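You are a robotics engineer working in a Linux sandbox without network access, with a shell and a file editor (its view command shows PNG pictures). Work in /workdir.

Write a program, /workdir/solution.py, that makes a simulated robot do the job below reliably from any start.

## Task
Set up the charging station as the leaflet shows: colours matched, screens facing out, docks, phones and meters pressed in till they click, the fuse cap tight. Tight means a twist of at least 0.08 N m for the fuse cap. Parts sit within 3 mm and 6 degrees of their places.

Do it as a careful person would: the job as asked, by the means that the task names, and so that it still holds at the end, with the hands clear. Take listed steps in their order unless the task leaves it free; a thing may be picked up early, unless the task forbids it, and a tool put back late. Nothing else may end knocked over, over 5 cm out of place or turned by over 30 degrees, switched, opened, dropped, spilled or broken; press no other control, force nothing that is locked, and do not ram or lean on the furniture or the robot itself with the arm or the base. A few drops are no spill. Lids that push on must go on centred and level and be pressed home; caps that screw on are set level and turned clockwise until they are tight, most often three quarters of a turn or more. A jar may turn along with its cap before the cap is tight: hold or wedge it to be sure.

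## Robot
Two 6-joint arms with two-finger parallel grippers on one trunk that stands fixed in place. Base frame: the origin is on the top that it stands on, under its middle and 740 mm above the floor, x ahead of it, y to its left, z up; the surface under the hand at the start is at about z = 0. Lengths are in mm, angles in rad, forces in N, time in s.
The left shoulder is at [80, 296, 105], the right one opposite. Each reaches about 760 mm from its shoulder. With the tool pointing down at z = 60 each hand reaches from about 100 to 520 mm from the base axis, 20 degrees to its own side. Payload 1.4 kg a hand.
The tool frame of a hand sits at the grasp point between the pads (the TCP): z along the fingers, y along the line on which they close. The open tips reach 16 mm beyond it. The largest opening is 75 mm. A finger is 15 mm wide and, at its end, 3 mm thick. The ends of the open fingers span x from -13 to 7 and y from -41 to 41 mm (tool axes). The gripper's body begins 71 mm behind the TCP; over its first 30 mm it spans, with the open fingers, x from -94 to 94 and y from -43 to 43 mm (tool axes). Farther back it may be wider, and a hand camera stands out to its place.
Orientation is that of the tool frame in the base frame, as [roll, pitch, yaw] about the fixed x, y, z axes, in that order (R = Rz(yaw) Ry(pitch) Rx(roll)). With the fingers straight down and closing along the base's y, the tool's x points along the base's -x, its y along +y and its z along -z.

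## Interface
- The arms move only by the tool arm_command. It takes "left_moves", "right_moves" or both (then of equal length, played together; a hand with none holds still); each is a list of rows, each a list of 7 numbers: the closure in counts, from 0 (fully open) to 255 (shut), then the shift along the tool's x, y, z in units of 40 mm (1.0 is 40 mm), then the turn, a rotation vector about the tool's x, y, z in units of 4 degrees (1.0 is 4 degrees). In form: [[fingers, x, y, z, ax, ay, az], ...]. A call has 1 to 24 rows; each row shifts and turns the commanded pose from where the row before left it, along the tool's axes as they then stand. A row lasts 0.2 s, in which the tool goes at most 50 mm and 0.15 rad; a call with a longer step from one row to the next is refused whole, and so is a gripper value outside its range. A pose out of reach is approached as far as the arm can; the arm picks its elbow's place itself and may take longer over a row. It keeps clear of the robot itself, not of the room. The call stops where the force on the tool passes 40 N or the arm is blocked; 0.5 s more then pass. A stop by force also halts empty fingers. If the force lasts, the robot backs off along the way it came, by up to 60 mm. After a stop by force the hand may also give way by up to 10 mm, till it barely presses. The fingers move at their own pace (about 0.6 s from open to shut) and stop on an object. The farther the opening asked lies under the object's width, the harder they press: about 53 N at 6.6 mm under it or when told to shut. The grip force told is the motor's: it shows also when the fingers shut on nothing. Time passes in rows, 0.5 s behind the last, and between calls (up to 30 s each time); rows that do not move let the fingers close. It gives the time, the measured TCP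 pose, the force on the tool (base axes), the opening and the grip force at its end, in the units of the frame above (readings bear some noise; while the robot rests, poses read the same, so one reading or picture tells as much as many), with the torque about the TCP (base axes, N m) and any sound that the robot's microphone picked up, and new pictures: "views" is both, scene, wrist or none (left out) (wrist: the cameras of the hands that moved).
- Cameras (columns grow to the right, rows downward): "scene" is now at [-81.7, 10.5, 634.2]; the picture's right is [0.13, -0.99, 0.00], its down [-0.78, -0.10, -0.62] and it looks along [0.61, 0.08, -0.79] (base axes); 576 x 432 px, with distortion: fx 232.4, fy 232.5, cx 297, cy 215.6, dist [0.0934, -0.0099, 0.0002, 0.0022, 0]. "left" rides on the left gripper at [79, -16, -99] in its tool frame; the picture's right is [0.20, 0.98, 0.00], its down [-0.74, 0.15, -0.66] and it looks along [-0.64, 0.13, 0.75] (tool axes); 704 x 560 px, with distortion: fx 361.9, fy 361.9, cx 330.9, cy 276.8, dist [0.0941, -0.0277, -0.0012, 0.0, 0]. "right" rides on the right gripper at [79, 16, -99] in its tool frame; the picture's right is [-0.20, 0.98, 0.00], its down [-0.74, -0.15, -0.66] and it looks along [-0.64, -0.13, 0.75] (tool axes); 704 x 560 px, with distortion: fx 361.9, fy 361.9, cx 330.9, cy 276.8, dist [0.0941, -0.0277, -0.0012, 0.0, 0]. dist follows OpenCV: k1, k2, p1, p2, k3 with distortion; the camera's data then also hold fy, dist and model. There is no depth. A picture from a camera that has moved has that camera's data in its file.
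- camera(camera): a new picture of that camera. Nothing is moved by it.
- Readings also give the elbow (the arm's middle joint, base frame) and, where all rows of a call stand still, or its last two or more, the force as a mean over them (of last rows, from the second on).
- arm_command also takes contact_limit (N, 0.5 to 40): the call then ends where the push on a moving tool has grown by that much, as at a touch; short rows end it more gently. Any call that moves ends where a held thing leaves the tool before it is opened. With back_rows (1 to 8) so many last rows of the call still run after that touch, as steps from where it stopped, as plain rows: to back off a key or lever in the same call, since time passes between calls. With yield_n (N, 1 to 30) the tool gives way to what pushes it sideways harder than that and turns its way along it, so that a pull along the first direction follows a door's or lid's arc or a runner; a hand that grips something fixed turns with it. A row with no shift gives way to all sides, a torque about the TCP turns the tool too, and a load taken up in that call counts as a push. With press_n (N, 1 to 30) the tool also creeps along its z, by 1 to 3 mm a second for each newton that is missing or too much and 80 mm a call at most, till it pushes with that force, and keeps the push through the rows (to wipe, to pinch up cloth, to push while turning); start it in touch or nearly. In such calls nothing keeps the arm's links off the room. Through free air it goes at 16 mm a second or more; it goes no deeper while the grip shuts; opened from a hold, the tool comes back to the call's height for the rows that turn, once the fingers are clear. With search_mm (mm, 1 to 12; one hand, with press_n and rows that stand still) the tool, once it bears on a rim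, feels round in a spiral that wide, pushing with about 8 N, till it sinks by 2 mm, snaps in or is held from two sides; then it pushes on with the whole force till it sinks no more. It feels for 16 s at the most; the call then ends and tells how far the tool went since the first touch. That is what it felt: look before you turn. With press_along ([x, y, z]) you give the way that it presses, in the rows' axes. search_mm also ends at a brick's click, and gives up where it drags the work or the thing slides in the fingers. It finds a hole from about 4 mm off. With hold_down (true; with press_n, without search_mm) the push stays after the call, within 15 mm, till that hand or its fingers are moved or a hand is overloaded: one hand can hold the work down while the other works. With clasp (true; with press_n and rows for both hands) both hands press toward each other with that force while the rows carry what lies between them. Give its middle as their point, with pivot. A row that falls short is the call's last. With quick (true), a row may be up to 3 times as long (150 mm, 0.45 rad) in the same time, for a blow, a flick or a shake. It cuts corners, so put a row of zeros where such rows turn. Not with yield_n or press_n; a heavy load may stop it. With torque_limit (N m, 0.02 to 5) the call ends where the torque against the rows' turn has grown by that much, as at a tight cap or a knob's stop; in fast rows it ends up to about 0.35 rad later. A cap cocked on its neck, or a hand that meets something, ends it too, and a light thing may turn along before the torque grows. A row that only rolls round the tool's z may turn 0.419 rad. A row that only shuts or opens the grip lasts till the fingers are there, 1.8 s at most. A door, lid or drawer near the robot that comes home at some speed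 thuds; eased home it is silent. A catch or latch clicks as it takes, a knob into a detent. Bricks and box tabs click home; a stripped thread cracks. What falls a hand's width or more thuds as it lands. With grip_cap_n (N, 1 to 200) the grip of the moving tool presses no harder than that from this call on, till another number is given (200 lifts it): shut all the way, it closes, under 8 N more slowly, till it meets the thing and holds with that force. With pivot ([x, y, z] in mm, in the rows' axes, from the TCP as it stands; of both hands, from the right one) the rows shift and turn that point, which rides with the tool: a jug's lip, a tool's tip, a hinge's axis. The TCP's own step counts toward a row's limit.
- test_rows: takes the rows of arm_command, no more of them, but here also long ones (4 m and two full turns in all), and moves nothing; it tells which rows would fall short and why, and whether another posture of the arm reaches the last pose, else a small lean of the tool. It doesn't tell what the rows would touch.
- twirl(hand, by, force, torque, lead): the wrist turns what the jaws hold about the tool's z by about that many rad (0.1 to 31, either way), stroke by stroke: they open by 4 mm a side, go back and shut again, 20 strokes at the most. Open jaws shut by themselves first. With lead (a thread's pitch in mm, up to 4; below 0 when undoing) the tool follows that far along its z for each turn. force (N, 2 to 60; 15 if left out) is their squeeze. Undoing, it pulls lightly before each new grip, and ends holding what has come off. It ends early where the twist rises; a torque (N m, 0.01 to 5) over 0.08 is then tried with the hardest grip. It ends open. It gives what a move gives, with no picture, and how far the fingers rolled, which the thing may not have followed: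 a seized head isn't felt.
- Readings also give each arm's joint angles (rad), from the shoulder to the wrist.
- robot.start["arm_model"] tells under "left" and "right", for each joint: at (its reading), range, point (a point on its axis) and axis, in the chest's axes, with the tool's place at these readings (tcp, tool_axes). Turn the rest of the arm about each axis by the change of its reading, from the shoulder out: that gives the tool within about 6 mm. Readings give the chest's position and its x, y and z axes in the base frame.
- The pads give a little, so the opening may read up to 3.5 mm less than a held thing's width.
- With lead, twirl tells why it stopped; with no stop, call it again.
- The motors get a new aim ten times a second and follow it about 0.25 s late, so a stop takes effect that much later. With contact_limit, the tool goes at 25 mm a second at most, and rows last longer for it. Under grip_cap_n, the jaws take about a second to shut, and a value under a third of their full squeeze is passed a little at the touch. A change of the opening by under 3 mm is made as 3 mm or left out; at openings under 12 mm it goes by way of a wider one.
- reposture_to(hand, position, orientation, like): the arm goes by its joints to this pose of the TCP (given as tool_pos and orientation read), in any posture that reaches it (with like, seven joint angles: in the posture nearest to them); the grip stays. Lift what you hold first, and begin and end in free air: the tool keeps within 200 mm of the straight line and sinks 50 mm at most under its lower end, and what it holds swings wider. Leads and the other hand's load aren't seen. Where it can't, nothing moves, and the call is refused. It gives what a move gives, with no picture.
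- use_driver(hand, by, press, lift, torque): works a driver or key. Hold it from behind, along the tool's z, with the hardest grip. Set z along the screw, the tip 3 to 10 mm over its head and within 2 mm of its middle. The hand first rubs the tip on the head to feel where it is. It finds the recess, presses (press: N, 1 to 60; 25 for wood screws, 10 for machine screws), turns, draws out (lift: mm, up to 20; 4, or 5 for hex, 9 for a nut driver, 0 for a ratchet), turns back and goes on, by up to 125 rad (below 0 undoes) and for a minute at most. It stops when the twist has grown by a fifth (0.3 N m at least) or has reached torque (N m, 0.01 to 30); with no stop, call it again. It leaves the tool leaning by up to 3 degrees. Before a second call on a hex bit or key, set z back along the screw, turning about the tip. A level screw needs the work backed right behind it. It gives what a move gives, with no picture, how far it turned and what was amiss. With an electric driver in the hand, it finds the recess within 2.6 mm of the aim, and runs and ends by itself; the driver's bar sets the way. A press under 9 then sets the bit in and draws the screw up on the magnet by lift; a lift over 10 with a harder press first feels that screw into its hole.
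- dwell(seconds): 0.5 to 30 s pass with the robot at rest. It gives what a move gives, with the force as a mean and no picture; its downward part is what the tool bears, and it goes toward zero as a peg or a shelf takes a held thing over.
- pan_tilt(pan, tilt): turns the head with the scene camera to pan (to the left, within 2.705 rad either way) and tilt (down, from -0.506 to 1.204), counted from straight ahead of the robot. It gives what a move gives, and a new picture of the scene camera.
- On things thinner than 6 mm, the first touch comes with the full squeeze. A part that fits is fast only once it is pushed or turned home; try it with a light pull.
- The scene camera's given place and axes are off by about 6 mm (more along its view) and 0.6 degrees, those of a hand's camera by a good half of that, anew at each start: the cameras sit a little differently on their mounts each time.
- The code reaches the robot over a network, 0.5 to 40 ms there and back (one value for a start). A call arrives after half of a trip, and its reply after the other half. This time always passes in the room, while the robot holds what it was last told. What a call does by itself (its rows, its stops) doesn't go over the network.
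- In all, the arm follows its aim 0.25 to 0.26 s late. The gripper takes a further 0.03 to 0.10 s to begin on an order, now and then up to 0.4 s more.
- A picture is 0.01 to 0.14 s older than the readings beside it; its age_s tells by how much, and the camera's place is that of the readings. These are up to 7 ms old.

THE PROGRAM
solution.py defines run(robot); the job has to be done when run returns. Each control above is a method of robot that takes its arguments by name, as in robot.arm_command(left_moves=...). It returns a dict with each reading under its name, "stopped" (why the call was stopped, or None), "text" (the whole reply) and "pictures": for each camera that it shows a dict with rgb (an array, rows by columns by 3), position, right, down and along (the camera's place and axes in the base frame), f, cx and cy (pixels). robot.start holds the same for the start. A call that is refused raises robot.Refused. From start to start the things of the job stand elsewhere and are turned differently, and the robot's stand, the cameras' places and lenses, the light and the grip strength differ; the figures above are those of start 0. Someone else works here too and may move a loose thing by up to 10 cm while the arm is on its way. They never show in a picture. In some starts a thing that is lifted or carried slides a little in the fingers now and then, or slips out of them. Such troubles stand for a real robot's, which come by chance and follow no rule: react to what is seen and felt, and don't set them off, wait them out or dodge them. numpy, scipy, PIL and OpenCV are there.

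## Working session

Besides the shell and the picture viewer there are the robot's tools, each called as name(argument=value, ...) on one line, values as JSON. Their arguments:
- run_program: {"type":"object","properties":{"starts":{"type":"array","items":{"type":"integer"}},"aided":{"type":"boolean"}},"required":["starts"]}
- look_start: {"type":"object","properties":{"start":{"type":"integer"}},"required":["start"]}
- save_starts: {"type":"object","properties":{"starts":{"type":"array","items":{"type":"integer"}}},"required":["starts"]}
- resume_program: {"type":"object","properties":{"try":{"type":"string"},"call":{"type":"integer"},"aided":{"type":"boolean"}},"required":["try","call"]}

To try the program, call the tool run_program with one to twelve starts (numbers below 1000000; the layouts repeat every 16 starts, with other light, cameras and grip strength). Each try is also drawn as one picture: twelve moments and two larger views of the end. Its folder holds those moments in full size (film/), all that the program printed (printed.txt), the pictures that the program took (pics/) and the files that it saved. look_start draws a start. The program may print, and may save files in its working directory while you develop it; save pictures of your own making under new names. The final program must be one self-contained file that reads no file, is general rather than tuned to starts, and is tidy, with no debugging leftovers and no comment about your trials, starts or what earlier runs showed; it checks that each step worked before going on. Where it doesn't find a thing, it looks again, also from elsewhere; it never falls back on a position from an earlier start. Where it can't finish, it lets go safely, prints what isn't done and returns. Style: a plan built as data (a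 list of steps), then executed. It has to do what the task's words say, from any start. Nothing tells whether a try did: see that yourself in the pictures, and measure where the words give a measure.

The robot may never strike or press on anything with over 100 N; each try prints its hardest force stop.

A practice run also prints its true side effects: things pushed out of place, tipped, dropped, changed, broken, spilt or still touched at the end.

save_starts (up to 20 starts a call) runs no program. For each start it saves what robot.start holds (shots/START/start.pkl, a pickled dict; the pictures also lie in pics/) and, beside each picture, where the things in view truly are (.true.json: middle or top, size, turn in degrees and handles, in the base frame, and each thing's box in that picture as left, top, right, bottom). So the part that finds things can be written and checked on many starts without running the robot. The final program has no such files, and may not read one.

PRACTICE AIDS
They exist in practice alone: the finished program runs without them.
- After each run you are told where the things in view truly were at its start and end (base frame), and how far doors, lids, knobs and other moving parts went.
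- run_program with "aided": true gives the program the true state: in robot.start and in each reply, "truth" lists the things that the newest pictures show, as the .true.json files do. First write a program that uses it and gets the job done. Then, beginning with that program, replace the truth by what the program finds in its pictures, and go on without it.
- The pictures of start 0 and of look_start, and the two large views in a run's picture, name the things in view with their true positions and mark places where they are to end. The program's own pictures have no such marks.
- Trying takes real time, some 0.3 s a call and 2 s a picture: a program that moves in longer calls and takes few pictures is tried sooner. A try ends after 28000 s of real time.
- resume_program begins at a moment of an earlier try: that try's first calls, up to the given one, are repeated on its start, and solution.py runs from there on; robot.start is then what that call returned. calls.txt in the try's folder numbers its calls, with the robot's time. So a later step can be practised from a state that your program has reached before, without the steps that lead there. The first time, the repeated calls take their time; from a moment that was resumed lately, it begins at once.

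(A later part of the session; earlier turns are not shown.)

```bash
cd /workdir && cat src/65_bench.py src/70_worker.py
```

```text
# ---------------------------------------------------------------- keeping track of the bench

SLOT_PLAY = {"phone": spread((0.8, 0.8, 0.3), (0.7, 2, 1)), "rest": spread((0.8, 0.8, 0.3), (0.7, 2.5, 1)),
             "meter": spread((1.2, 1.2, 0.5), (5, 5, 4)), "fuse": spread((0.6, 0.6, 0.3), (3, 3, 0.1))}
SNUG = spread((0.25, 0.25, 0.6), (0.4, 0.8, 0.5))
GRIP_PLAY, GRIP_CREEP = spread((1.2, 0.7, 1.2), (1.2, 2, 1.5)), spread((0.3, 0.15, 0.3), (0.2, 0.5, 0.25))
GRIP_SINK, GRIP_SLIDE = spread((2, 0.7, 4), (1.2, 2, 1.5)), spread((4, 1, 4), (2, 8, 3))
SLIDES = (0, 8, 16, 24, 32)
# How many edge points a fit needs, and which share of them has to be found.
ENOUGH = {"station": [(45, 0.8)], "rack": [(18, 0.8)], "leaflet": [(60, 0.5)], "rest": [(20, 0.65), (70, 0.55)]}


def level_doubt(mm, yaw, lean=0.7):
    """The doubt of something that stands about level on the bench."""
    return spread((mm, mm, 0.7 + lean / 2), (lean, lean, yaw))


class Bench:
    """The things of the job and their seats, found and followed in pictures."""

    def __init__(self, robot):
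        self.robot, self.arms = robot, [Arm(robot, side) for side in ("left", "right")]
        self.station, self.leaflet = Thing("station", "station", STATION), Thing("leaflet", "leaflet", LEAFLET)
        self.racks = {kind: Thing(kind + " rack", "rack", rack_shape(kind)) for kind in RACKS}
        self.fuse, self.cap = Thing("fuse", "fuse", FUSE), Thing("fuse cap", "cap", CAP)
        self.rests = [Thing("back rest", "rest", REST) for _ in BAYS]
        self.meters = [Thing("meter", "meter", METER) for _ in BAYS]
        self.docks = {bay: Thing(bay + " dock", "dock", dock_shape(bay)) for bay in BAYS}
        self.phones = {bay: Thing(bay + " phone", "phone", phone_shape(bay)) for bay in BAYS}
        stock = {"phone": self.phones.values(), "rest": self.rests, "meter": [*self.meters, self.fuse]}
        self.things = [self.station, self.leaflet, *self.racks.values(), self.cap, *self.docks.values(),
                       *itertools.chain(*stock.values())]
        self.slots = {}
        for kind, parts in stock.items():
            (_, _, top), feet = RACKS[kind]
            for part, foot in zip(parts, feet):
                part.seat = Seat(self.racks[kind], pose(foot), top - foot[2], SLOT_PLAY[part.kind])
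                self.slots.setdefault(part.kind, []).append(part.seat)
        self.seats = {
            "fuse": Seat(self.station, pose((*HOLDER, -4)), 13.5, spread(0.3, (1.5, 1.5, 0.1)), home=True, drop=8.4),
            "cap": Seat(self.station, pose((*HOLDER, 6.5)), 13.5, spread((0.3, 0.3, 2), (1, 1, 0.1)),
                        home=True, mouth=3.5)}
        for bay, y in BAYS.items():
            for kind, depth in (("rest", 20), ("dock", 8.5), ("meter", 10)):
                self.seats[kind, bay] = Seat(self.station, pose((HOLES[kind][0], y, -depth)), depth, SNUG,
                                             home=True, clicks=kind != "rest")
            self.seats["phone", bay] = Seat(self.docks[bay], pose((10, 0, 20.1)), 6.4, SNUG, home=True, clicks=True)
        self.survey, self.unsure, self.missing = Survey(self.arms, self.things), {self.racks["phone"]}, set()
        self.setbacks = {arm: [] for arm in self.arms}

    def other(self, arm):
        return self.arms[arm is self.arms[0]]

    def room(self, arm, other_parked=True):
        other = self.other(arm)
        other_hand = other.chain.forward(other.parked if other_parked else other.angles)[0][0]
        return Room(arm, other_hand, self.things, self.survey)

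    def parts_in(self, base):
        return [part for part in self.things if part.seat and part.seat.base is base]

    def occupant(self, seat):
        return next((part for part in self.things if seat.same(part.seat)), None)

    def put(self, thing, T, cov):
        """Notes that a thing lies on the bench at T, with all that is in it. cov goes by the bench's axes."""
        A = carry_over(pose(R=T[:3, :3]))
        self.survey.put(thing, T, A @ cov @ A.T)
        for part in self.parts_in(thing):
            self.seat(part, part.seat)
        if thing.kind in HANDLING:
            sunk = STATION_TOP - apply(T, thing.corners)[:, 2].min()
            thing.seat = Seat(None, T, sunk if 0 < sunk < 15 else 0.0)

    def suspect(self, part, spot):
        """Notes that a loose part lies near a spot, in a way that is not known."""
        self.put(part, flat_pose(*spot), level_doubt(8, 0.1, 1.5))
        self.unsure.add(part)

    def seat(self, part, seat):
        part.seat = seat
        self.survey.put(part, shifted(seat.T, -seat.drop * Z), seat.play, seat.base)

    def others(self, thing):
        return [(other.shape, other.T, min(1.5 + self.survey.sway(other, thing) / 2, 6)) for other in self.things
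                if other is not thing and other.T is not None]

    def see(self, view, thing):
        """Looks for a thing where it is believed to be, and learns from it if it is there."""
        if thing.T is None:
            return False
        doubt = self.survey.doubt(view, thing)
        fit = Fit(view, thing.shape, thing.T, 2 * doubt + 4 * thing.roughness, self.others(thing))
        if np.trace(doubt[:3, :3]) > 30 and fit.support > 0.5:
            fit = Fit(view, thing.shape, fit.T, 0.2 * doubt + 4 * thing.roughness, self.others(thing))
        return self.accept(view, thing, fit)

    def track(self, view, base):
        """Looks at a dock or a rack, or else at what stands in it. A rack is light and may have been dragged along."""
        for things in ([base], self.parts_in(base)):
            if sum(self.see(view, thing) for thing in things):
                return
            if base.kind == "rack":
                saved = self.survey.save()
                self.put(base, base.T, level_doubt(5, 2))
                if sum(self.see(view, thing) for thing in things):
                    return
                self.survey.restore(saved)

    def accept(self, view, thing, fit):
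        good = any(fit.count >= count and fit.support >= support
                   for count, support in ENOUGH.get(thing.kind, [(20, 0.65)]))
        if good:
            self.survey.learn(view, thing, fit)
        return good

    def head_view(self, pan=0.12, tilt=1.0):
        return self.survey.view(self.robot.pan_tilt(pan=pan, tilt=tilt)["pictures"]["scene"])

    def hand_view(self, arm):
        """A view from the hand (its last move may have taken one), set right by the station or what stands in it.

        A sliver of the station comes second, because its edges look like those of the mat.
        """
        if arm.side not in (arm.reply.get("pictures") or {}):
            arm.reply = {**arm.reply, "pictures": self.robot.camera(camera=arm.side)["pictures"]}
        view = self.survey.view(arm.reply["pictures"][arm.side], arm)
        if arm.held:
            self.see_held(view)
        standing = [part for part in self.things if at_home(part) and part.kind in ("phone", "rest", "meter")]
        sliver = Edges(view, STATION, self.station.T, self.others(self.station), 2.5).count < 110
        landmarks = (standing, [self.station]) if sliver else ([self.station], standing)
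        view.is_set = any(sum(self.see(view, thing) for thing in things) for things in landmarks)
        return view

    def see_held(self, view):
        """Measures how the part sits in the hand. What was known of that is kept, unless the part has plainly slid."""
        arm, shape = view.arm, view.arm.held.shape
        tool, back = view.T @ inv(arm.mount), carry_over(inv(pose(PINCH)) @ arm.in_hand)
        snug, sunk, loose, creep = (back @ play @ back.T for play in (GRIP_PLAY, GRIP_SINK, GRIP_SLIDE, GRIP_CREEP))
        arm.hold_doubt = snug if arm.hold_doubt is None else arm.hold_doubt + creep
        held, view.blinds = view.blinds[1:], view.blinds[:1]
        others = [(thing.shape, thing.T, 1.0) for thing in self.things if thing.T is not None]
        fit = first = Fit(view, shape, tool @ arm.in_hand, snug, others)
        in_full_view = first.count > 0.6 * Edges(view, shape, first.T, (), 2.5).count
        down = unit(tool[:3, 1] * tool[2, 1] - Z)
        for slide in SLIDES if first.support < 0.8 else ():
            rival = Fit(view, shape, shifted(first.guess, slide * down), loose if in_full_view else sunk, others)
            if rival.support > max(first.support + 0.08, fit.support) and rival.found > 1.1 * first.found + 3:
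                fit = rival
            if fit.support > 0.66:
                break
        if fit.count < 15 or fit.support < (0.64 if fit.count < 200 else 0.55):
            view.blinds += held
            return
        if norm(gap(first.guess, fit.guess)) > 1:
            arm.in_hand, arm.hold_doubt = inv(tool) @ fit.guess, loose
        soften = np.linalg.inv(np.eye(6) + fit.info @ arm.held.roughness)
        pull = soften @ (fit.info + fit.prior) @ gap(fit.guess, fit.T)
        steady, slid = (np.linalg.inv(soften @ fit.info + prior)
                        for prior in (np.linalg.inv(arm.hold_doubt), fit.prior))
        arm.hold_doubt = slid if pull @ (slid - steady) @ pull > 14 else steady
        arm.in_hand = arm.in_hand @ step(arm.hold_doubt @ pull)
        self.survey.locate(view)

    def mount_camera(self, arm):
        """Finds where the camera sits on the hand, from the fingers in its picture."""
        view = View(arm.reply["pictures"][arm.side], arm.gains)
        view.T, view.blinds = arm.nominal_mount, [(PALM, np.eye(4), 0)]
        A = carry_over(inv(view.T))
        fit = Fit(view, finger_shape(round(arm.opening)), np.eye(4), A @ spread((2, 2, 4), 0.3) @ A.T)
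        if fit.support > arm.mount_support:
            arm.mount, arm.mount_support = inv(fit.T) @ arm.nominal_mount, fit.support

    def spot_station(self, view):
        """Finds the station in a view that may be far off, first by its coloured labels."""
        known = self.station.T is not None
        matches = (shake_sketch(view, station_sketch(), self.station.T, self.survey.doubt(view, self.station)) if known
                   else spot_sketch(view, station_sketch(), STATION_TOP, (-8, 0, 8)))
        for T in matches[:3]:
            if not known:
                self.survey.put(self.station, T, spread((40, 40, 0.3), (0.1, 0.1, 5)))
            doubt = self.survey.doubt(view, self.station) + known * spread(4, 2)
            for shape, share in ((LABELS, 0.4), (STATION, 0.15), (STATION, 0.05), (STATION, 0.02)):
                fit = Fit(view, shape, T, doubt * share, self.others(self.station))
                T = fit.T
            if self.accept(view, self.station, fit):
                return True
        if not known:
            self.station.T = None
        return False

    def spot_rack(self, view, rack):
        """Finds a rack afresh. A match from the head that its edges do not confirm is kept for a closer look."""
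        kind, saved = rack.name.split()[0], self.survey.save()
        feet = [part.seat.offset[:3, 3] for part in self.parts_in(rack) if part.kind == kind]
        around = None if rack.T is None else rack.T[:3, 3]
        matches = spot_sketch(view, rack_sketch(kind, feet), MAT, range(-40, 41, 10), around)
        for T in matches:
            self.put(rack, T, level_doubt(12, 4))
            if self.see(view, rack):
                return True
        self.survey.restore(saved)
        if matches and not view.arm:
            self.put(rack, matches[0], level_doubt(12, 4))
        return False

    def blobs(self, view, part):
        """Spots on the bench, then on the station, where a view shows what may be the part, the likeliest first."""
        known = [(apply(thing.T, solid.points), 9) for thing in self.things[2:]
                 if thing.T is not None and thing is not part and thing.kind not in ("dock", "rest")
                 for solid in thing.shape.solids]
        known.append((apply(self.leaflet.T, [(x, y, z) for x, z in ((14, 23), (160, 258)) for y in (-213, 213)]), 0))
        station = [(apply(self.station.T, solid.points), 4) for solid in STATION.solids]
        look, size = ("dark", 23) if part.kind == "cap" else (part.name.split()[0], 38)
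        spots = [spot - 13 * Z for spot in spot_blobs(view, look, size, BENCH_TOP + 13, known + station)
                 if -600 < spot[1] - self.station.T[1, 3] < 500]
        if part.kind == "dock":
            known.append((apply(self.station.T, label(look).points), 3))
            spots += [spot - 13 * Z for spot in spot_blobs(view, look, size, STATION_TOP + 13, known)
                      if depth_in(apply(inv(self.station.T), spot), *self.station.blocks[0]) < 25]
        return spots

    def identify(self, view, part, spot):
        """Fits a loose part to a blob: lying flat on any of its faces or in a hole or, failing that, propped up."""
        self.suspect(part, spot)
        if part.kind == "cap":
            fit = Fit(view, part.shape, part.T, self.survey.doubt(view, part), self.others(part))
            return fit.support > 0.75 and fit.seen > 0.4 and self.accept(view, part, fit)
        for lean in (3, 16):
            fit = self.best_way(view, part, spot, self.survey.doubt(view, part) + level_doubt(0, 14, lean))
            if fit:
                face = face_of(fit.T)
                ground = np.r_[apply(fit.T, part.middle)[:2], spot[2]]
                level = resting(part, face, ground, yaw_of(fit.T[:3, :3] @ face.T))
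                flat = lean < 5 and abs(level - fit.T)[2, 3] < 4
                self.put(part, level if flat else fit.T, level_doubt(7, 5, lean))
                return self.accept(view, part, fit)
        return False

    def best_way(self, view, part, spot, doubt):
        """The fit of the way that a part lies at a spot, if one way is best: clearly, or in view after view."""
        others, bay = self.others(part), part.name.split()[0]
        alike = [(Shape([label(bay)]), self.station.T, 1.5), (self.phones[bay].shape, self.phones[bay].T, 1.5)]
        patch = Patch(view, spot, 42, bay, others, [thing for thing in alike if thing[1] is not None])

        def rated(T, share):
            A = carry_over(inv(part.T) @ T)
            fit = Fit(view, part.shape, T, share * A @ doubt @ A.T, others)
            return patch.misfit(part.shape, fit.T) + 0.2 * (1 - fit.support), fit

        ways = [rated(resting(part, face, spot, yaw), 1) for face in FACES for yaw in np.radians(range(0, 360, 30))]
        holes = [self.seats["dock", other].loosely().T for other in BAYS]
        ways += [rated(T, 0.02) for T in holes if norm(T[:3, 3] - spot) < 35]
        ways.sort(key=lambda way: way[0])
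        ways = sorted(ways + [rated(fit.T, 0.3) for _, fit in ways[:10]], key=lambda way: way[0])
        misfit, best = ways[0]
        if misfit > 0.22 or best.support < 0.72 or best.seen < 0.15:
            return None
        rival = min(other for other, fit in ways if norm(gap(best.T, fit.T)[3:]) > 0.5)
        backing = sum(norm(gap(best.T, T) / np.repeat([10, 0.3], 3)) < 1 for T in part.hunches)
        part.hunches.append(best.T)
        return best if misfit < rival - 0.035 or backing >= 3 else None

    def sort_phones(self, view):
        """Tells by their colours which phone stands in which slot of the rack. Says whether the view left no doubt."""
        bays = [bay for bay, phone in self.phones.items() if phone in self.parts_in(self.racks["phone"])]
        seats, each = [self.phones[bay].seat for bay in bays], range(len(bays))
        rim = [(x, y, z) for x, z in ((0, 124), (-5, 122)) for y in range(-20, 21, 4)]
        pixels = [view.project(apply(seat.T, rim))[None] for seat in seats]
        shares = np.array([[view.sample(uv, colour_maps(view)[bay]).mean() for uv in pixels] for bay in bays])
        scores = shares + 0.04 * np.eye(len(bays))
        order = max(itertools.permutations(each), key=lambda slots: scores[each, slots].sum())
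        for bay, slot in zip(bays, order):
            self.seat(self.phones[bay], seats[slot])
        return shares[each, order].min() > 0.25


# ---------------------------------------------------------------- moving about and looking

PATROL = [(x, y, -25) for x, ys in ((-130, (300, 100, -100, -300)), (90, (-320, -100, 100, 320))) for y in ys]


class Worker(Bench):
    """Moves the arms about the bench and finds what is not where it was believed to be."""

    def travel(self, arm, goal, opening=None, look=False):
        """Takes a hand through free air to joint angles, with the other one out of the way."""
        other = self.other(arm)
        if travel(other.angles, other.parked) > 60:
            self.park(other)
        self.move(arm, goal, opening, look)

    def move(self, arm, goal, opening=None, look=False):
        room, load = self.room(arm, other_parked=False), (arm.held, arm.in_hand) if arm.held else None
        if room.clearance(arm.angles, arm.opening, load)[0] < FREE - 5:
            way = room.way_out(arm.tool, arm.opening, load, least=-30) or [shifted(arm.tool, 30 * Z)]
            if not arm.comes_free(way[-1], 0.25, 10):
                arm.settle()
                raise Trouble("the hand is caught")
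        arm.settle()
        path = room.path(arm.angles, goal, max(arm.opening, opening or 0), load)
        if path is None:
            raise Trouble("there is no free way for the hand")
        if arm.follow(path, 0.7 if load else 1.0, opening=opening, look=look):
            raise Trouble("the arm was stopped on its way")

    def park(self, arm):
        self.move(arm, arm.parked)

    def viewpoint(self, point, distance, arms, taken):
        """The best place (arm, joint angles, eye) from which a hand sees a point, away from those taken."""
        places, spots = [], point + 12 * np.r_[np.eye(3), -np.eye(3)[:2]]
        screens = [(solid, inv(thing.T)) for thing in self.things
                   if thing.T is not None and norm(apply(thing.T, thing.middle) - point) > 20
                   for solid in thing.shape.solids if thing.T[2, 3] + solid.points[:, 2].max() > point[2] + 5]
        ways = np.array(list(itertools.product((-50, -25, 0, 25, 50), range(0, 61, 12), range(-100, 101, 25),
                                               (1, 1.3, 1.7))))
        for arm in arms:
            reach = point - arm.chain.points[0]
            bearing = np.degrees(np.arctan2(reach[1], reach[0]))
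            T = np.array([pose(point, tool_axes(bearing + turn, tilt) @ rot(Z, np.radians(roll)))
                          @ pose(-far * distance * Z) for turn, tilt, roll, far in ways])
            (q, margin), eyes = arm.solve(T), (T @ arm.mount)[:, :3, 3]
            fine = (margin > 0.08) & np.all([norm(eyes - eye) > 80 for eye in taken], 0)
            if fine.any():
                fine[fine] = self.room(arm).clearance(q[fine], WIDEST) > 28
            slant = np.degrees(np.arccos(unit(eyes - point)[:, 2]))
            cost = 2 * ways[:, 3] + ((slant - 38) / 30) ** 2 + abs(ways[:, 2]) / 150 + abs(ways[:, 0]) / 100
            cost += norm(reach) / 150 + travel(arm.angles, q) / 1500
            hidden = np.zeros((len(spots), len(T)), bool)
            for (solid, back), (k, spot) in itertools.product(screens, enumerate(spots)):
                hidden[k] |= solid.hides(apply(back, spot), apply(back, eyes))
            places += zip((cost + 5 * hidden.mean(0))[fine], itertools.repeat(arm), q[fine], eyes[fine])
        return min(places, key=lambda place: place[0])[1:] if places else None

    def views_of(self, target, distance, count, arms=None):
        """Up to count views from different sides of a point, or of a thing where it is believed to be at the time."""
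        taken = []
        for _ in range(count):
            point = apply(target.T, target.middle) if isinstance(target, Thing) else target
            place = self.viewpoint(point, distance, arms or self.arms, taken)
            if place is None:
                return
            arm, angles, eye = place
            taken.append(eye)
            try:
                self.travel(arm, angles, WIDEST, look=True)
            except Trouble:
                continue
            self.mount_camera(arm)
            yield self.hand_view(arm)

    def head_views(self):
        """Views of the whole bench, with the arms out of the way in one manner after another."""
        for swing, pan, tilt in ((0, 0.12, 1.0), (-0.45, 0.3, 1.1), (0.5, -0.1, 0.9)):
            for arm in self.arms:
                goal = arm.parked + swing * np.eye(6)[0] * (1 if arm.side == "left" else -0.4)
                if travel(arm.angles, goal) > 60:
                    self.move(arm, goal) if self.station.T is not None else arm.follow(goal, look=True)
            yield self.head_view(pan, tilt)

    def survey_bench(self):
        """Lifts the hands out of the way and finds the station, the racks and the loose parts."""
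        for arm in self.arms:
            arm.follow(np.r_[arm.line(pose(arm.tool[:3, 3] + (-10, 0, 75), tool_axes(0, 25))), [arm.parked]], look=True)
            self.mount_camera(arm)
        for view in self.head_views():
            if self.station.T is None:
                if not self.spot_station(view):
                    continue
                behind = self.station.T @ pose((145, -15, -36))
                self.survey.put(self.leaflet, behind, spread((4, 45, 1), (0.3, 1, 1)), self.station)
                self.see(view, self.leaflet)
            self.see(view, self.station)
            for rack in self.racks.values():
                if rack.T is None:
                    self.spot_rack(view, rack)
            if self.racks["phone"].T is not None:
                self.sort_phones(view)
            for part in (*self.docks.values(), self.cap):
                for spot in self.blobs(view, part)[:1] if part.T is None else []:
                    self.suspect(part, spot)
            if all(thing.T is not None for thing in self.things):
                break
        if self.station.T is None:
            raise Trouble("the station was not found")

    def calibrate(self, arm):
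        """Lets a hand look at the station until its errors are known."""
        good = 0
        for view in self.views_of(apply(self.station.T, (0, 40 if arm.side == "left" else -70, 0)), 170, 5, [arm]):
            good += view.is_set or self.spot_station(view)
            self.glance(view)
            if good == 2:
                return
        raise Trouble(f"the {arm.side} hand did not find the station")

    def glance(self, view):
        """Learns from the racks and loose parts that happen to show."""
        for thing in self.things[2:]:
            on_bench = thing.T is not None and not (thing.seat and thing.seat.base)
            if on_bench and thing not in self.unsure and view.shows(thing):
                self.see(view, thing)

    def in_doubt(self, part):
        return part.T is None or part in self.unsure or self.survey.sway(part, self.station) > 3.5

    def make_sure(self, parts):
        """Looks at those of the parts whose places are in doubt, and at such loose things as may be in the way."""
        for part in filter(self.in_doubt, parts):
            self.find(part)
        for other in (*self.docks.values(), self.cap):
            if other.T is not None and other not in self.missing and self.in_doubt(other):
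                if any(norm((other.T - part.T)[:3, 3]) < 70 for part in parts):
                    any(self.recognise(view, other) for view in self.views_of(other, 95, 2))

    def find(self, part):
        """Looks at a part from near by, and searches for it if it is not there."""
        for _ in itertools.chain([part] * (part.T is not None), self.search(part)):
            if any(self.recognise(view, part) for view in self.views_of(part, 95, 3)):
                return
        raise Missing(part)

    def recognise(self, view, part):
        """Whether a view shows a part, where it is believed to be or not far from there."""
        base = part.seat.base
        if base and base.kind == "rack":
            found = (self.see_in_rack(view, part) or self.see_askew(view, part)
                     or self.spot_rack(view, base) and self.see_in_rack(view, part))
        elif part not in self.unsure and self.see(view, part):
            found = True
        elif base or part.kind not in LOOSE:
            found = self.see_askew(view, part)
        else:
            away = lambda spot: norm((spot - part.T[:3, 3])[:2])
            near = sorted([spot for spot in self.blobs(view, part) if away(spot) < 140][:2], key=away)
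            found = any(self.identify(view, part, spot) for spot in near)
            if near and not found:
                self.suspect(part, near[0])
        if found:
            self.unsure.discard(part)
        return found

    def see_askew(self, view, part):
        """Looks for a part that may lean in its seat. A meter can lean a long way."""
        saved = self.survey.save()
        for lean in (3, 16) if part.kind == "meter" else (3,):
            self.survey.put(part, part.T, spread(3, (lean, 1.5 + lean / 2, 3)), part.seat.base)
            if self.see(view, part):
                return True
            self.survey.restore(saved)
        return False

    def see_in_rack(self, view, part):
        rack = part.seat.base
        if self.see(view, rack) and rack in self.unsure and self.sort_phones(view):
            self.unsure.discard(rack)
        for other in self.parts_in(rack):
            if other is not part:
                self.see(view, other)
        return self.see(view, part)

    def search(self, part):
        """Looks over the bench with the head, then with the hands. Yields whenever the part has a new likely place."""
        base, tried = part.seat.base if part.seat else None, []
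        if base is None and part.kind not in LOOSE or base and base.kind != "rack":
            return
        patrol = (view for spot in PATROL for view in self.views_of(apply(self.station.T, spot), 150, 1))
        for view in itertools.chain(self.head_views(), patrol):
            if not view.arm:
                self.see(view, self.station)
            if base:
                if (self.spot_rack(view, base) or not view.arm) and part.T is not None:
                    yield part
                continue
            for spot in self.blobs(view, part)[:2]:
                if all(norm(spot - other) > 30 for other in tried):
                    tried.append(spot)
                    self.suspect(part, spot)
                    yield part
```

```bash
cd /workdir && cat src/00_head.py src/30_models.py src/35_spot.py src/50_survey.py
```

```text
"""Sets up the charging station: the fuse and its cap, then the back rests, docks, phones and meters.

Things are found by fitting the edges of their shapes to the cameras' pictures. A Kalman filter over these fits keeps
the poses of all things and the errors of both arms. Each part is carried by the grips that a router picks for it, by
way of other places if need be, and is felt into its seat and pressed home. Job.plan lists the steps; run takes them.
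Lengths are in mm, poses are 4 x 4 matrices in the robot's base frame.
"""
import collections
import copy
import functools
import itertools
import re

import cv2
import numpy as np
from scipy.linalg import block_diag
from scipy.spatial import ConvexHull
from scipy.spatial.transform import Rotation


# ---------------------------------------------------------------- what the things look like

# A part's frame has its origin in the middle of its foot; set in place, x points away from the robot.
# The station's frame lies on its top, in the middle of the row of coloured labels.
MAT, MAT_EDGE, STATION_TOP = 2.0, -186.0, 36.4
BAYS = dict(zip(COLOURS, (117.0, 39.0, -39.0, -117.0)))
HOLDER = (31.0, -181.0)
HOLES = {"rest": (50.62, 2.25, 25.32, 0.95), "dock": (31.0, 14.22, 20.17, 0.95), "meter": (-25.0, 2.37, 6.13, 1.3)}


def hole_marks(kind, bay):
    x, deep, wide, chamfer = HOLES[kind]
    return frame_marks((x, BAYS[bay], 0), deep * X, wide * Y, "dark", chamfer)


def label(bay):
    return box(7, (BAYS[bay] - 27, BAYS[bay] + 27), 0.1)


LABELS = Shape([], [m for bay, y in BAYS.items() for m in frame_marks((0, y, 0), 7 * X, 27 * Y, bay)])
HOUSING = Shape([slab(2, (19.2, -18.1, -17.2), 62.3, 180, 17.2, 6.2, 0.4, "any")],
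                frame_marks((-43.07, -18.1, -17.4), 10.8 * Z, 165 * Y, "dark"))
FUSE_HOLDER = Shape([drum(9.85, (0, 4), "dark", HOLDER), drum(5.85, (4, 9.5), "dark", HOLDER)])
MOUTHS = Shape([], [m for bay in BAYS for kind in HOLES for m in hole_marks(kind, bay)])
STATION = LABELS + HOUSING + FUSE_HOLDER + MOUTHS
LEAFLET = Shape([Solid([(x + back, y, z) for x, z in ((0, 0), (160, 258))
                        for y in (-213, 213) for back in (0, 2)], "light")])


def dock_shape(colour):
    return Shape([box(14, 20, (0, 20.1), colour, 0.95), box((-14, -3.2), 20, (18, 26.2), colour, 0.95),
                  slab(2, (10, 0, 23.3), 1.25, 4, 3.2, 1, 0, "not " + colour)])


def phone_shape(colour):
    return Shape([slab(0, (0, 0, 62), 29, 62, 5, 8.4, 1, colour)],
                 frame_marks((-5, 0, 62), 58 * Z, 25.75 * Y, "not " + colour, corner=6)
                 + frame_marks((-5, 0, 85.6), 8.2 * Z, 15.3 * Y, "light"))


REST = Shape([slab(0, (0, 0, 42.5), 25, 42.5, 2, 6.5, 0.5, "any")])
METER = Shape([slab(0, (0, 0, 36.85), 12, 25.25, 6.05, 2.1, 0.9, "any"), box(2.25, 6, (0, 13))],
              frame_marks((-6.05, 0, 35.87), 19.59 * Z, 9.66 * Y, "dark")
              + frame_marks((-6.05, 0, 43.24), 9.58 * Z, 8.1 * Y, "light")
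              + frame_marks((0, 0, 62.1), 2.25 * X, 6.12 * Y, "dark"))
FUSE = Shape([drum(3.07, (0, 32), "any", sides=12)],
             ring_marks(3.1, 32, "any", on_top=True) + ring_marks(3.07, 26.3, "any") + ring_marks(3.07, 5.7, "any"))
CAP = Shape([Solid(np.r_[drum(10.95, (0, 18.7)).points, drum(9.6, (0, 20)).points], "dark")])

# Each rack: its half length, half width and height, and the feet of the things in it.
RACKS = {
    "phone": ((101, 40, 30), [(52 * k - 78, 0, 6) for k in range(4)]),
    "rest": ((84.3, 34.5, 26), [(44 * k - 66, 0, 6) for k in range(4)]),
    "meter": ((22, 113, 20), [(0, 96 - 48 * k, 8) for k in range(4)] + [(0, -96, 6)]),
}


def rack_shape(kind):
    a, b, h = RACKS[kind][0]
    return Shape([slab(2, (0, 0, h / 2), a, b, h / 2, 5, 0.8, "dark")])


@functools.lru_cache
def finger_shape(opening):
    """Both fingers, from the tips to where they stop tapering, in the tool frame."""
    tip = [(6.2, 0, 13.6), (6.2, 2.7, 13.6), (-5.45, 0, 13.9), (-5.45, 2.7, 13.9)]
    knee = [(x, y, -10.2) for x in (5.35, -24.55) for y in (0, 7.4)]
    root = [(x, y, -48) for x in (5.8, -49) for y in (0, 22.4)]
    return Shape([Solid([(x, side * (y + opening / 2), z) for x, y, z in part], "dark")
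                  for side in (-1, 1) for part in (tip + knee, knee + root)])


PALM = Shape([box((-94, 8), 90, (-105, -44))])


# ---------------------------------------------------------------- spotting things in a wide view

BENCH = np.array([[40, -520], [680, 720]])


def colour_maps(view):
    """For each kind of surface, how much each pixel looks like it."""
    if not hasattr(view, "maps"):
        r, g, b = np.log(view.image + 0.03).transpose(2, 0, 1)
        u, v, bright = r - g, b - g, view.image.max(2)
        ramp = lambda x, low, high: np.clip((x - low) / (high - low), 0, 1).astype(np.float32)
        maps = {"red": ramp(u - 0.7 * abs(v), 0.15, 0.45), "yellow": ramp(-v - 2.5 * abs(u - 0.17), 0.15, 0.5),
                "green": ramp(np.minimum(-0.62 * u, -v), 0.07, 0.22), "blue": ramp(np.minimum(v, 0.25 - u), 0.21, 0.38)}
        maps["colour"] = np.max(list(maps.values()), 0)
        maps["dark"] = ramp(-bright, -0.48, -0.3) * (1 - maps["colour"])
        maps["white"] = ramp(bright, 0.4, 0.62) * ramp(-np.hypot(u, v), -0.25, -0.12)
        maps["ground"] = (1 - maps["dark"]) * (1 - maps["colour"])
        view.maps = maps
    return view.maps


def station_sketch():
    patches = [(HOUSING.solids[0].points, "white"), (box((-43.2, -43), (-183, 147), (-28, -7)).points, "dark")]
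    for bay, y in BAYS.items():
        patches += [(box((17, 45), (y - 20, y + 20), 0.1).points, "dark"), (label(bay).points, bay)]
    return patches


def rack_sketch(kind, feet):
    """Coloured patches, the farthest first, that look like a rack with things at these feet from the robot's side."""
    a, b, h = RACKS[kind][0]
    contents = {"phone": [(box(5, 29, (24, 124)), "colour"), (box((-5.2, -5), 24, (24, 117)), None)],
                "rest": [(box(2, 25, (20, 85)), "white")],
                "meter": [(box(6, 12, (12, 62)), "white"), (box((-6.2, -6), 9, (18, 55)), None)]}[kind]
    patches = [(box(a + 14, b + 14, (0, h)).points, "ground"), (box(a + 4, b + 4, (0, h + 3)).points, None),
               (box(a, b, (0, h)).points, "dark")]
    return patches + [(solid.points + foot, look) for foot in sorted(feet, key=lambda p: -p[0])
                      for solid, look in contents]


def match_sketch(view, patches, T, reach):
    """Slides a sketch drawn at T over the picture. Gives the best score and the pose that goes with it."""
    outlines = [view.project(apply(T, points)) for points, _ in patches]
    low = np.floor(np.concatenate(outlines).min(0)).astype(int)
    size = np.ceil(np.concatenate(outlines).max(0)).astype(int) - low + 1
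    if size.max() > 1.2 * view.size.max():
        return 0.0, T
    looks = sorted({look for _, look in patches if look})
    canvas = np.zeros(size[::-1], np.uint8)
    for outline, (_, look) in zip(outlines, patches):
        hull = cv2.convexHull(np.rint((outline - low) * 8).astype(np.int32))
        cv2.fillConvexPoly(canvas, hull, looks.index(look) + 1 if look else 0, shift=3)
    window = np.float32([[1, 0, reach - low[0]], [0, 1, reach - low[1]]])
    score = np.zeros((2 * reach + 1, 2 * reach + 1))
    for k, look in enumerate(looks):
        mask = (canvas == k + 1).astype(np.float32)
        area = cv2.warpAffine(colour_maps(view)[look], window, tuple(size + 2 * reach), flags=cv2.INTER_NEAREST)
        score += np.log(0.05 + cv2.matchTemplate(area, mask, cv2.TM_CCORR).clip(0) / max(mask.sum(), 1)) / len(looks)
    _, best, _, at = cv2.minMaxLoc(score)
    return np.exp(best), pose(view.on_level(view.project(T[:3, 3]) + at - reach, T[2, 3])[0], T[:3, :3])


def spot_sketch(view, patches, level, yaws, around=None):
    """The best few poses of a sketch anywhere on the bench, or near a point, the best first."""
    cell = int(view.focus[0] / 6)
    uv = np.mgrid[cell // 2:view.size[0]:cell, cell // 2:view.size[1]:cell].reshape(2, -1).T
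    spots = view.on_level(uv, level)
    spots = spots[((spots[:, :2] > BENCH[0] + (60, 0)) & (spots[:, :2] < BENCH[1] - (90, 0))).all(1)]
    if around is not None:
        spots = spots[norm(spots[:, :2] - around[:2]) < 220]
    tries, found = [match_sketch(view, patches, flat_pose(*spot, yaw), cell // 2 + 3)
                    for spot in spots for yaw in np.radians(yaws)], []
    while tries and len(found) < 4:
        best = max(tries, key=lambda t: t[0])
        tries = [t for t in tries if norm(t[1][:3, 3] - best[1][:3, 3]) > 30]
        for turn in (0.16, 0.08, 0.04):
            best = max((match_sketch(view, patches, best[1] @ pose(R=rot(Z, k * turn)), 5) for k in (-1, 0, 1)),
                       key=lambda t: t[0])
        found.append(best)
    return [T for score, T in sorted(found, key=lambda t: -t[0]) if score > 0.3 and T[0, 3] > BENCH[0, 0] + 90]


def shake_sketch(view, patches, T, cov):
    """The best few poses of a sketch that is believed to be at T, give or take cov."""
    chance, found = np.random.default_rng(0), [(0.0, T)]
    for share, count, reach in ((1.2, 60, 45), (0.4, 40, 14), (0.15, 24, 6)):
        shakes = chance.multivariate_normal(np.zeros(6), cov, count) * share
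        found += [match_sketch(view, patches, best @ step(d), reach)
                  for d, (_, best) in zip(shakes, itertools.cycle(found))]
        found = sorted(found, key=lambda f: -f[0])[:4]
    return [T for score, T in found if score > 0.2]


class Patch:
    """The pixels of a view round a spot on the ground, to judge poses of a thing of one colour by.

    Left out are those where other things stand in front, and those where things of the same colour lie behind.
    """

    def __init__(self, view, spot, radius, colour, others, alike):
        self.eye, point = view.T[:3, 3], spot + 13 * Z
        reach = radius * view.focus[0] / apply(inv(view.T), point)[2]
        grid = np.mgrid[-1:1:90j, -1:1:90j].reshape(2, -1).T
        uv = view.project(point) + 1.2 * reach * grid[norm(grid) < 1]
        ends = view.on_level(uv, spot[2] - 2)
        free = view.holds(uv) & ~view.hidden(view.on_level(uv, point[2] + 8), others) & ~view.hidden(ends, alike)
        self.ends = ends[free]
        self.colour = view.sample(uv[None], colour_maps(view)[colour])[0, free]
        self.light = np.log(view.sample(uv[None])[0, free].max(1) + 0.03)

    def misfit(self, shape, T):
        """The share of the thing's area that a pose leaves unexplained: by colour, and by even light on each face."""
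        eye, ends = apply(inv(T), self.eye), apply(inv(T), self.ends)
        nearest, side, filled = np.ones(len(ends)), np.zeros(len(ends), int), np.zeros(len(ends))
        for solid in shape.solids:
            share, face = solid.entry(eye, ends)
            front = share < nearest
            sides = (np.c_[solid.planes[:, :3], -solid.planes[:, :3]]).argmax(1)
            nearest[front], side[front], filled[front] = share[front], sides[face[front]], solid.tone in COLOURS
        weight = filled * self.colour
        even = np.bincount(side, weight * self.light, 6) / (np.bincount(side, weight, 6) + 1e-6)
        uneven = weight * np.minimum((self.light - even[side]) ** 2 / 0.3 ** 2, 1)
        return ((filled - self.colour) ** 2 + 0.3 * uneven).sum() / (self.colour.sum() + 1)


def spot_blobs(view, look, size, level, known):
    """Places of patches of one look and about this size, the best first. known: (points, margin) to leave out."""
    mask = (colour_maps(view)[look] > 0.5).astype(np.uint8)
    for points, margin in known:
        inside = apply(inv(view.T), points)[:, 2] > 10
        if inside.sum() > 2:
            hull = cv2.convexHull(np.rint(view.project(points[inside])).astype(np.int32))
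            cv2.fillConvexPoly(mask, hull, 0)
            width = int(2 * margin * view.focus[0] / norm(points.mean(0) - view.T[:3, 3]))
            cv2.polylines(mask, [hull], True, 0, max(1, width))
    _, _, stats, middles = cv2.connectedComponentsWithStats(cv2.morphologyEx(mask, cv2.MORPH_OPEN, np.ones((2, 2))))
    found = []
    for (_, _, wide, high, area), uv in zip(stats[1:], middles[1:]):
        spot = view.on_level(uv, level)[0]
        depth = apply(inv(view.T), spot)[2]
        share = area * (depth / view.focus[0] / size) ** 2 * depth / norm(spot - view.T[:3, 3])
        if (spot[:2] > BENCH[0]).all() and (spot[:2] < BENCH[1]).all() and 0.04 < share < 2.5:
            found.append((np.exp(-abs(np.log(share))) * min(1, area / max(wide, high) ** 2 / 0.5), spot))
    return [spot for _, spot in sorted(found, key=lambda f: -f[0])]


# ---------------------------------------------------------------- calibration

# Per joint: the doubt of its offset, its sag, its backlash and the local rest.
ERROR_DOUBT = np.array([[35, 25, 25, 50, 40, 70], [0.1, 1.5, 2.5, 6, 6, 3],
                        [1.2, 1, 1, 1.2, 1.2, 1.2], [2.5, 2, 2.5, 4, 4, 4]]) / 1000
HEAD_DOUBT, HEAD_TURN = spread((5, 5, 9), 0.6), spread(1.0, 0.15)


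class Survey:
    """A Kalman filter over the errors of both arms and of the head camera, and over the poses of all things."""

    def __init__(self, arms, things):
        self.arms, self.things, self.head = arms, things, np.zeros(6)
        self.cov = block_diag(*map(self.first_doubt, arms), HEAD_DOUBT, np.zeros((6 * len(things),) * 2))
        sizes = [ERROR_DOUBT.size] * len(arms) + [6] * (len(things) + 1)
        self.slot = {key: np.arange(end - size, end)
                     for key, size, end in zip([*arms, None, *things], sizes, np.cumsum(sizes))}
        self.last = {arm: arm.q for arm in arms}

    @staticmethod
    def first_doubt(arm):
        """The joints may be far off, but in such a way that the fingertips are not."""
        cov = np.diag(ERROR_DOUBT.ravel() ** 2)
        H = np.tile(arm.chain.jacobian(arm.q)[0, :3], 4) * arm.error_terms(arm.q, 0.0).ravel()
        return cov - cov @ H.T @ np.linalg.solve(H @ cov @ H.T + np.diag([14, 14, 6]) ** 2, H @ cov)

    def put(self, thing, T, cov, on=None):
        """Starts afresh with a thing at T, give or take cov. It shares the doubt of what it stands on."""
        own, base = self.slot[thing], self.slot[on]
        A = carry_over(inv(on.T) @ T) if on else np.zeros((6, 6))
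        shared = A @ self.cov[base]
        self.cov[own], self.cov[:, own] = shared, shared.T
        self.cov[np.ix_(own, own)] = shared[:, base] @ A.T + cov
        thing.T = T

    def save(self):
        return self.cov.copy(), [thing.T for thing in self.things]

    def restore(self, saved):
        """Takes back what has been put since saving."""
        self.cov = saved[0].copy()
        for thing, T in zip(self.things, saved[1]):
            thing.T = T

    def view(self, picture, arm=None):
        """A view from the head or an arm as it stands. The arm's local error fades with the way that it has gone."""
        view = View(picture, arm.gains if arm else None)
        view.arm = arm
        if arm:
            local, keep = self.slot[arm][-6:], (0.6 if arm.held else 0.93) * np.exp(-norm(arm.q - self.last[arm]) / 0.6)
            self.cov[local] *= keep
            self.cov[:, local] *= keep
            self.cov[local, local] += (1 - keep ** 2) * ERROR_DOUBT[-1] ** 2
            arm.errors[-1] *= keep
            view.q, view.terms, self.last[arm] = arm.q, arm.error_terms(arm.q, arm.slack)[0], arm.q
        else:
            self.cov[np.ix_(self.slot[None], self.slot[None])] += HEAD_TURN
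        self.locate(view)
        return view

    def locate(self, view):
        """Sets the view's pose, and how it moves with each of its errors."""
        arm = view.arm
        if not arm:
            view.T, view.slopes = view.read @ step(self.head), np.eye(6)
            return
        true = view.q + (view.terms * arm.errors).sum(0)
        tool = arm.chain.forward(true)[0][0]
        view.T = tool @ arm.mount
        J = block_diag(view.T[:3, :3].T, view.T[:3, :3].T) @ arm.chain.jacobian(true, arm.mount[:3, 3])[0]
        view.slopes = np.tile(J, 4) * view.terms.ravel()
        view.blinds = [(shape, tool @ T, grow) for shape, T, grow in arm.blinds()]

    def slopes(self, view, thing):
        """How the pose that a thing has in a view changes with the unknowns."""
        H = np.zeros((6, len(self.cov)))
        H[:, self.slot[view.arm]] = -carry_over(inv(view.T) @ thing.T) @ view.slopes
        H[:, self.slot[thing]] = np.eye(6)
        return H

    def doubt(self, view, thing):
        H = self.slopes(view, thing)
        return H @ self.cov @ H.T

    def sway(self, thing, against):
        """The doubt in mm of a thing's place on the bench, measured from another."""
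        H = np.c_[np.eye(6), -carry_over(inv(against.T) @ thing.T)][:2]
        both = np.r_[self.slot[thing], self.slot[against]]
        return np.sqrt(abs(np.trace(H @ self.cov[np.ix_(both, both)] @ H.T)))

    def learn(self, view, thing, fit):
        weight = np.linalg.solve(np.eye(6) + fit.info @ thing.roughness, fit.info)
        seen, done = inv(view.T) @ fit.T, np.zeros(len(self.cov))
        for _ in range(3):
            H = self.slopes(view, thing)
            gain = self.cov @ H.T @ np.linalg.solve(np.eye(6) + weight @ H @ self.cov @ H.T, weight)
            change = gain @ (gap(thing.T, view.T @ seen) + H @ done) - done
            done += change
            self.head = self.head + change[self.slot[None]]
            for arm in self.arms:
                arm.errors = arm.errors + change[self.slot[arm]].reshape(-1, 6)
            for other in self.things:
                other.T = None if other.T is None else other.T @ step(change[self.slot[other]])
            self.locate(view)
        self.cov -= gain @ H @ self.cov
        self.cov = (self.cov + self.cov.T) / 2
```

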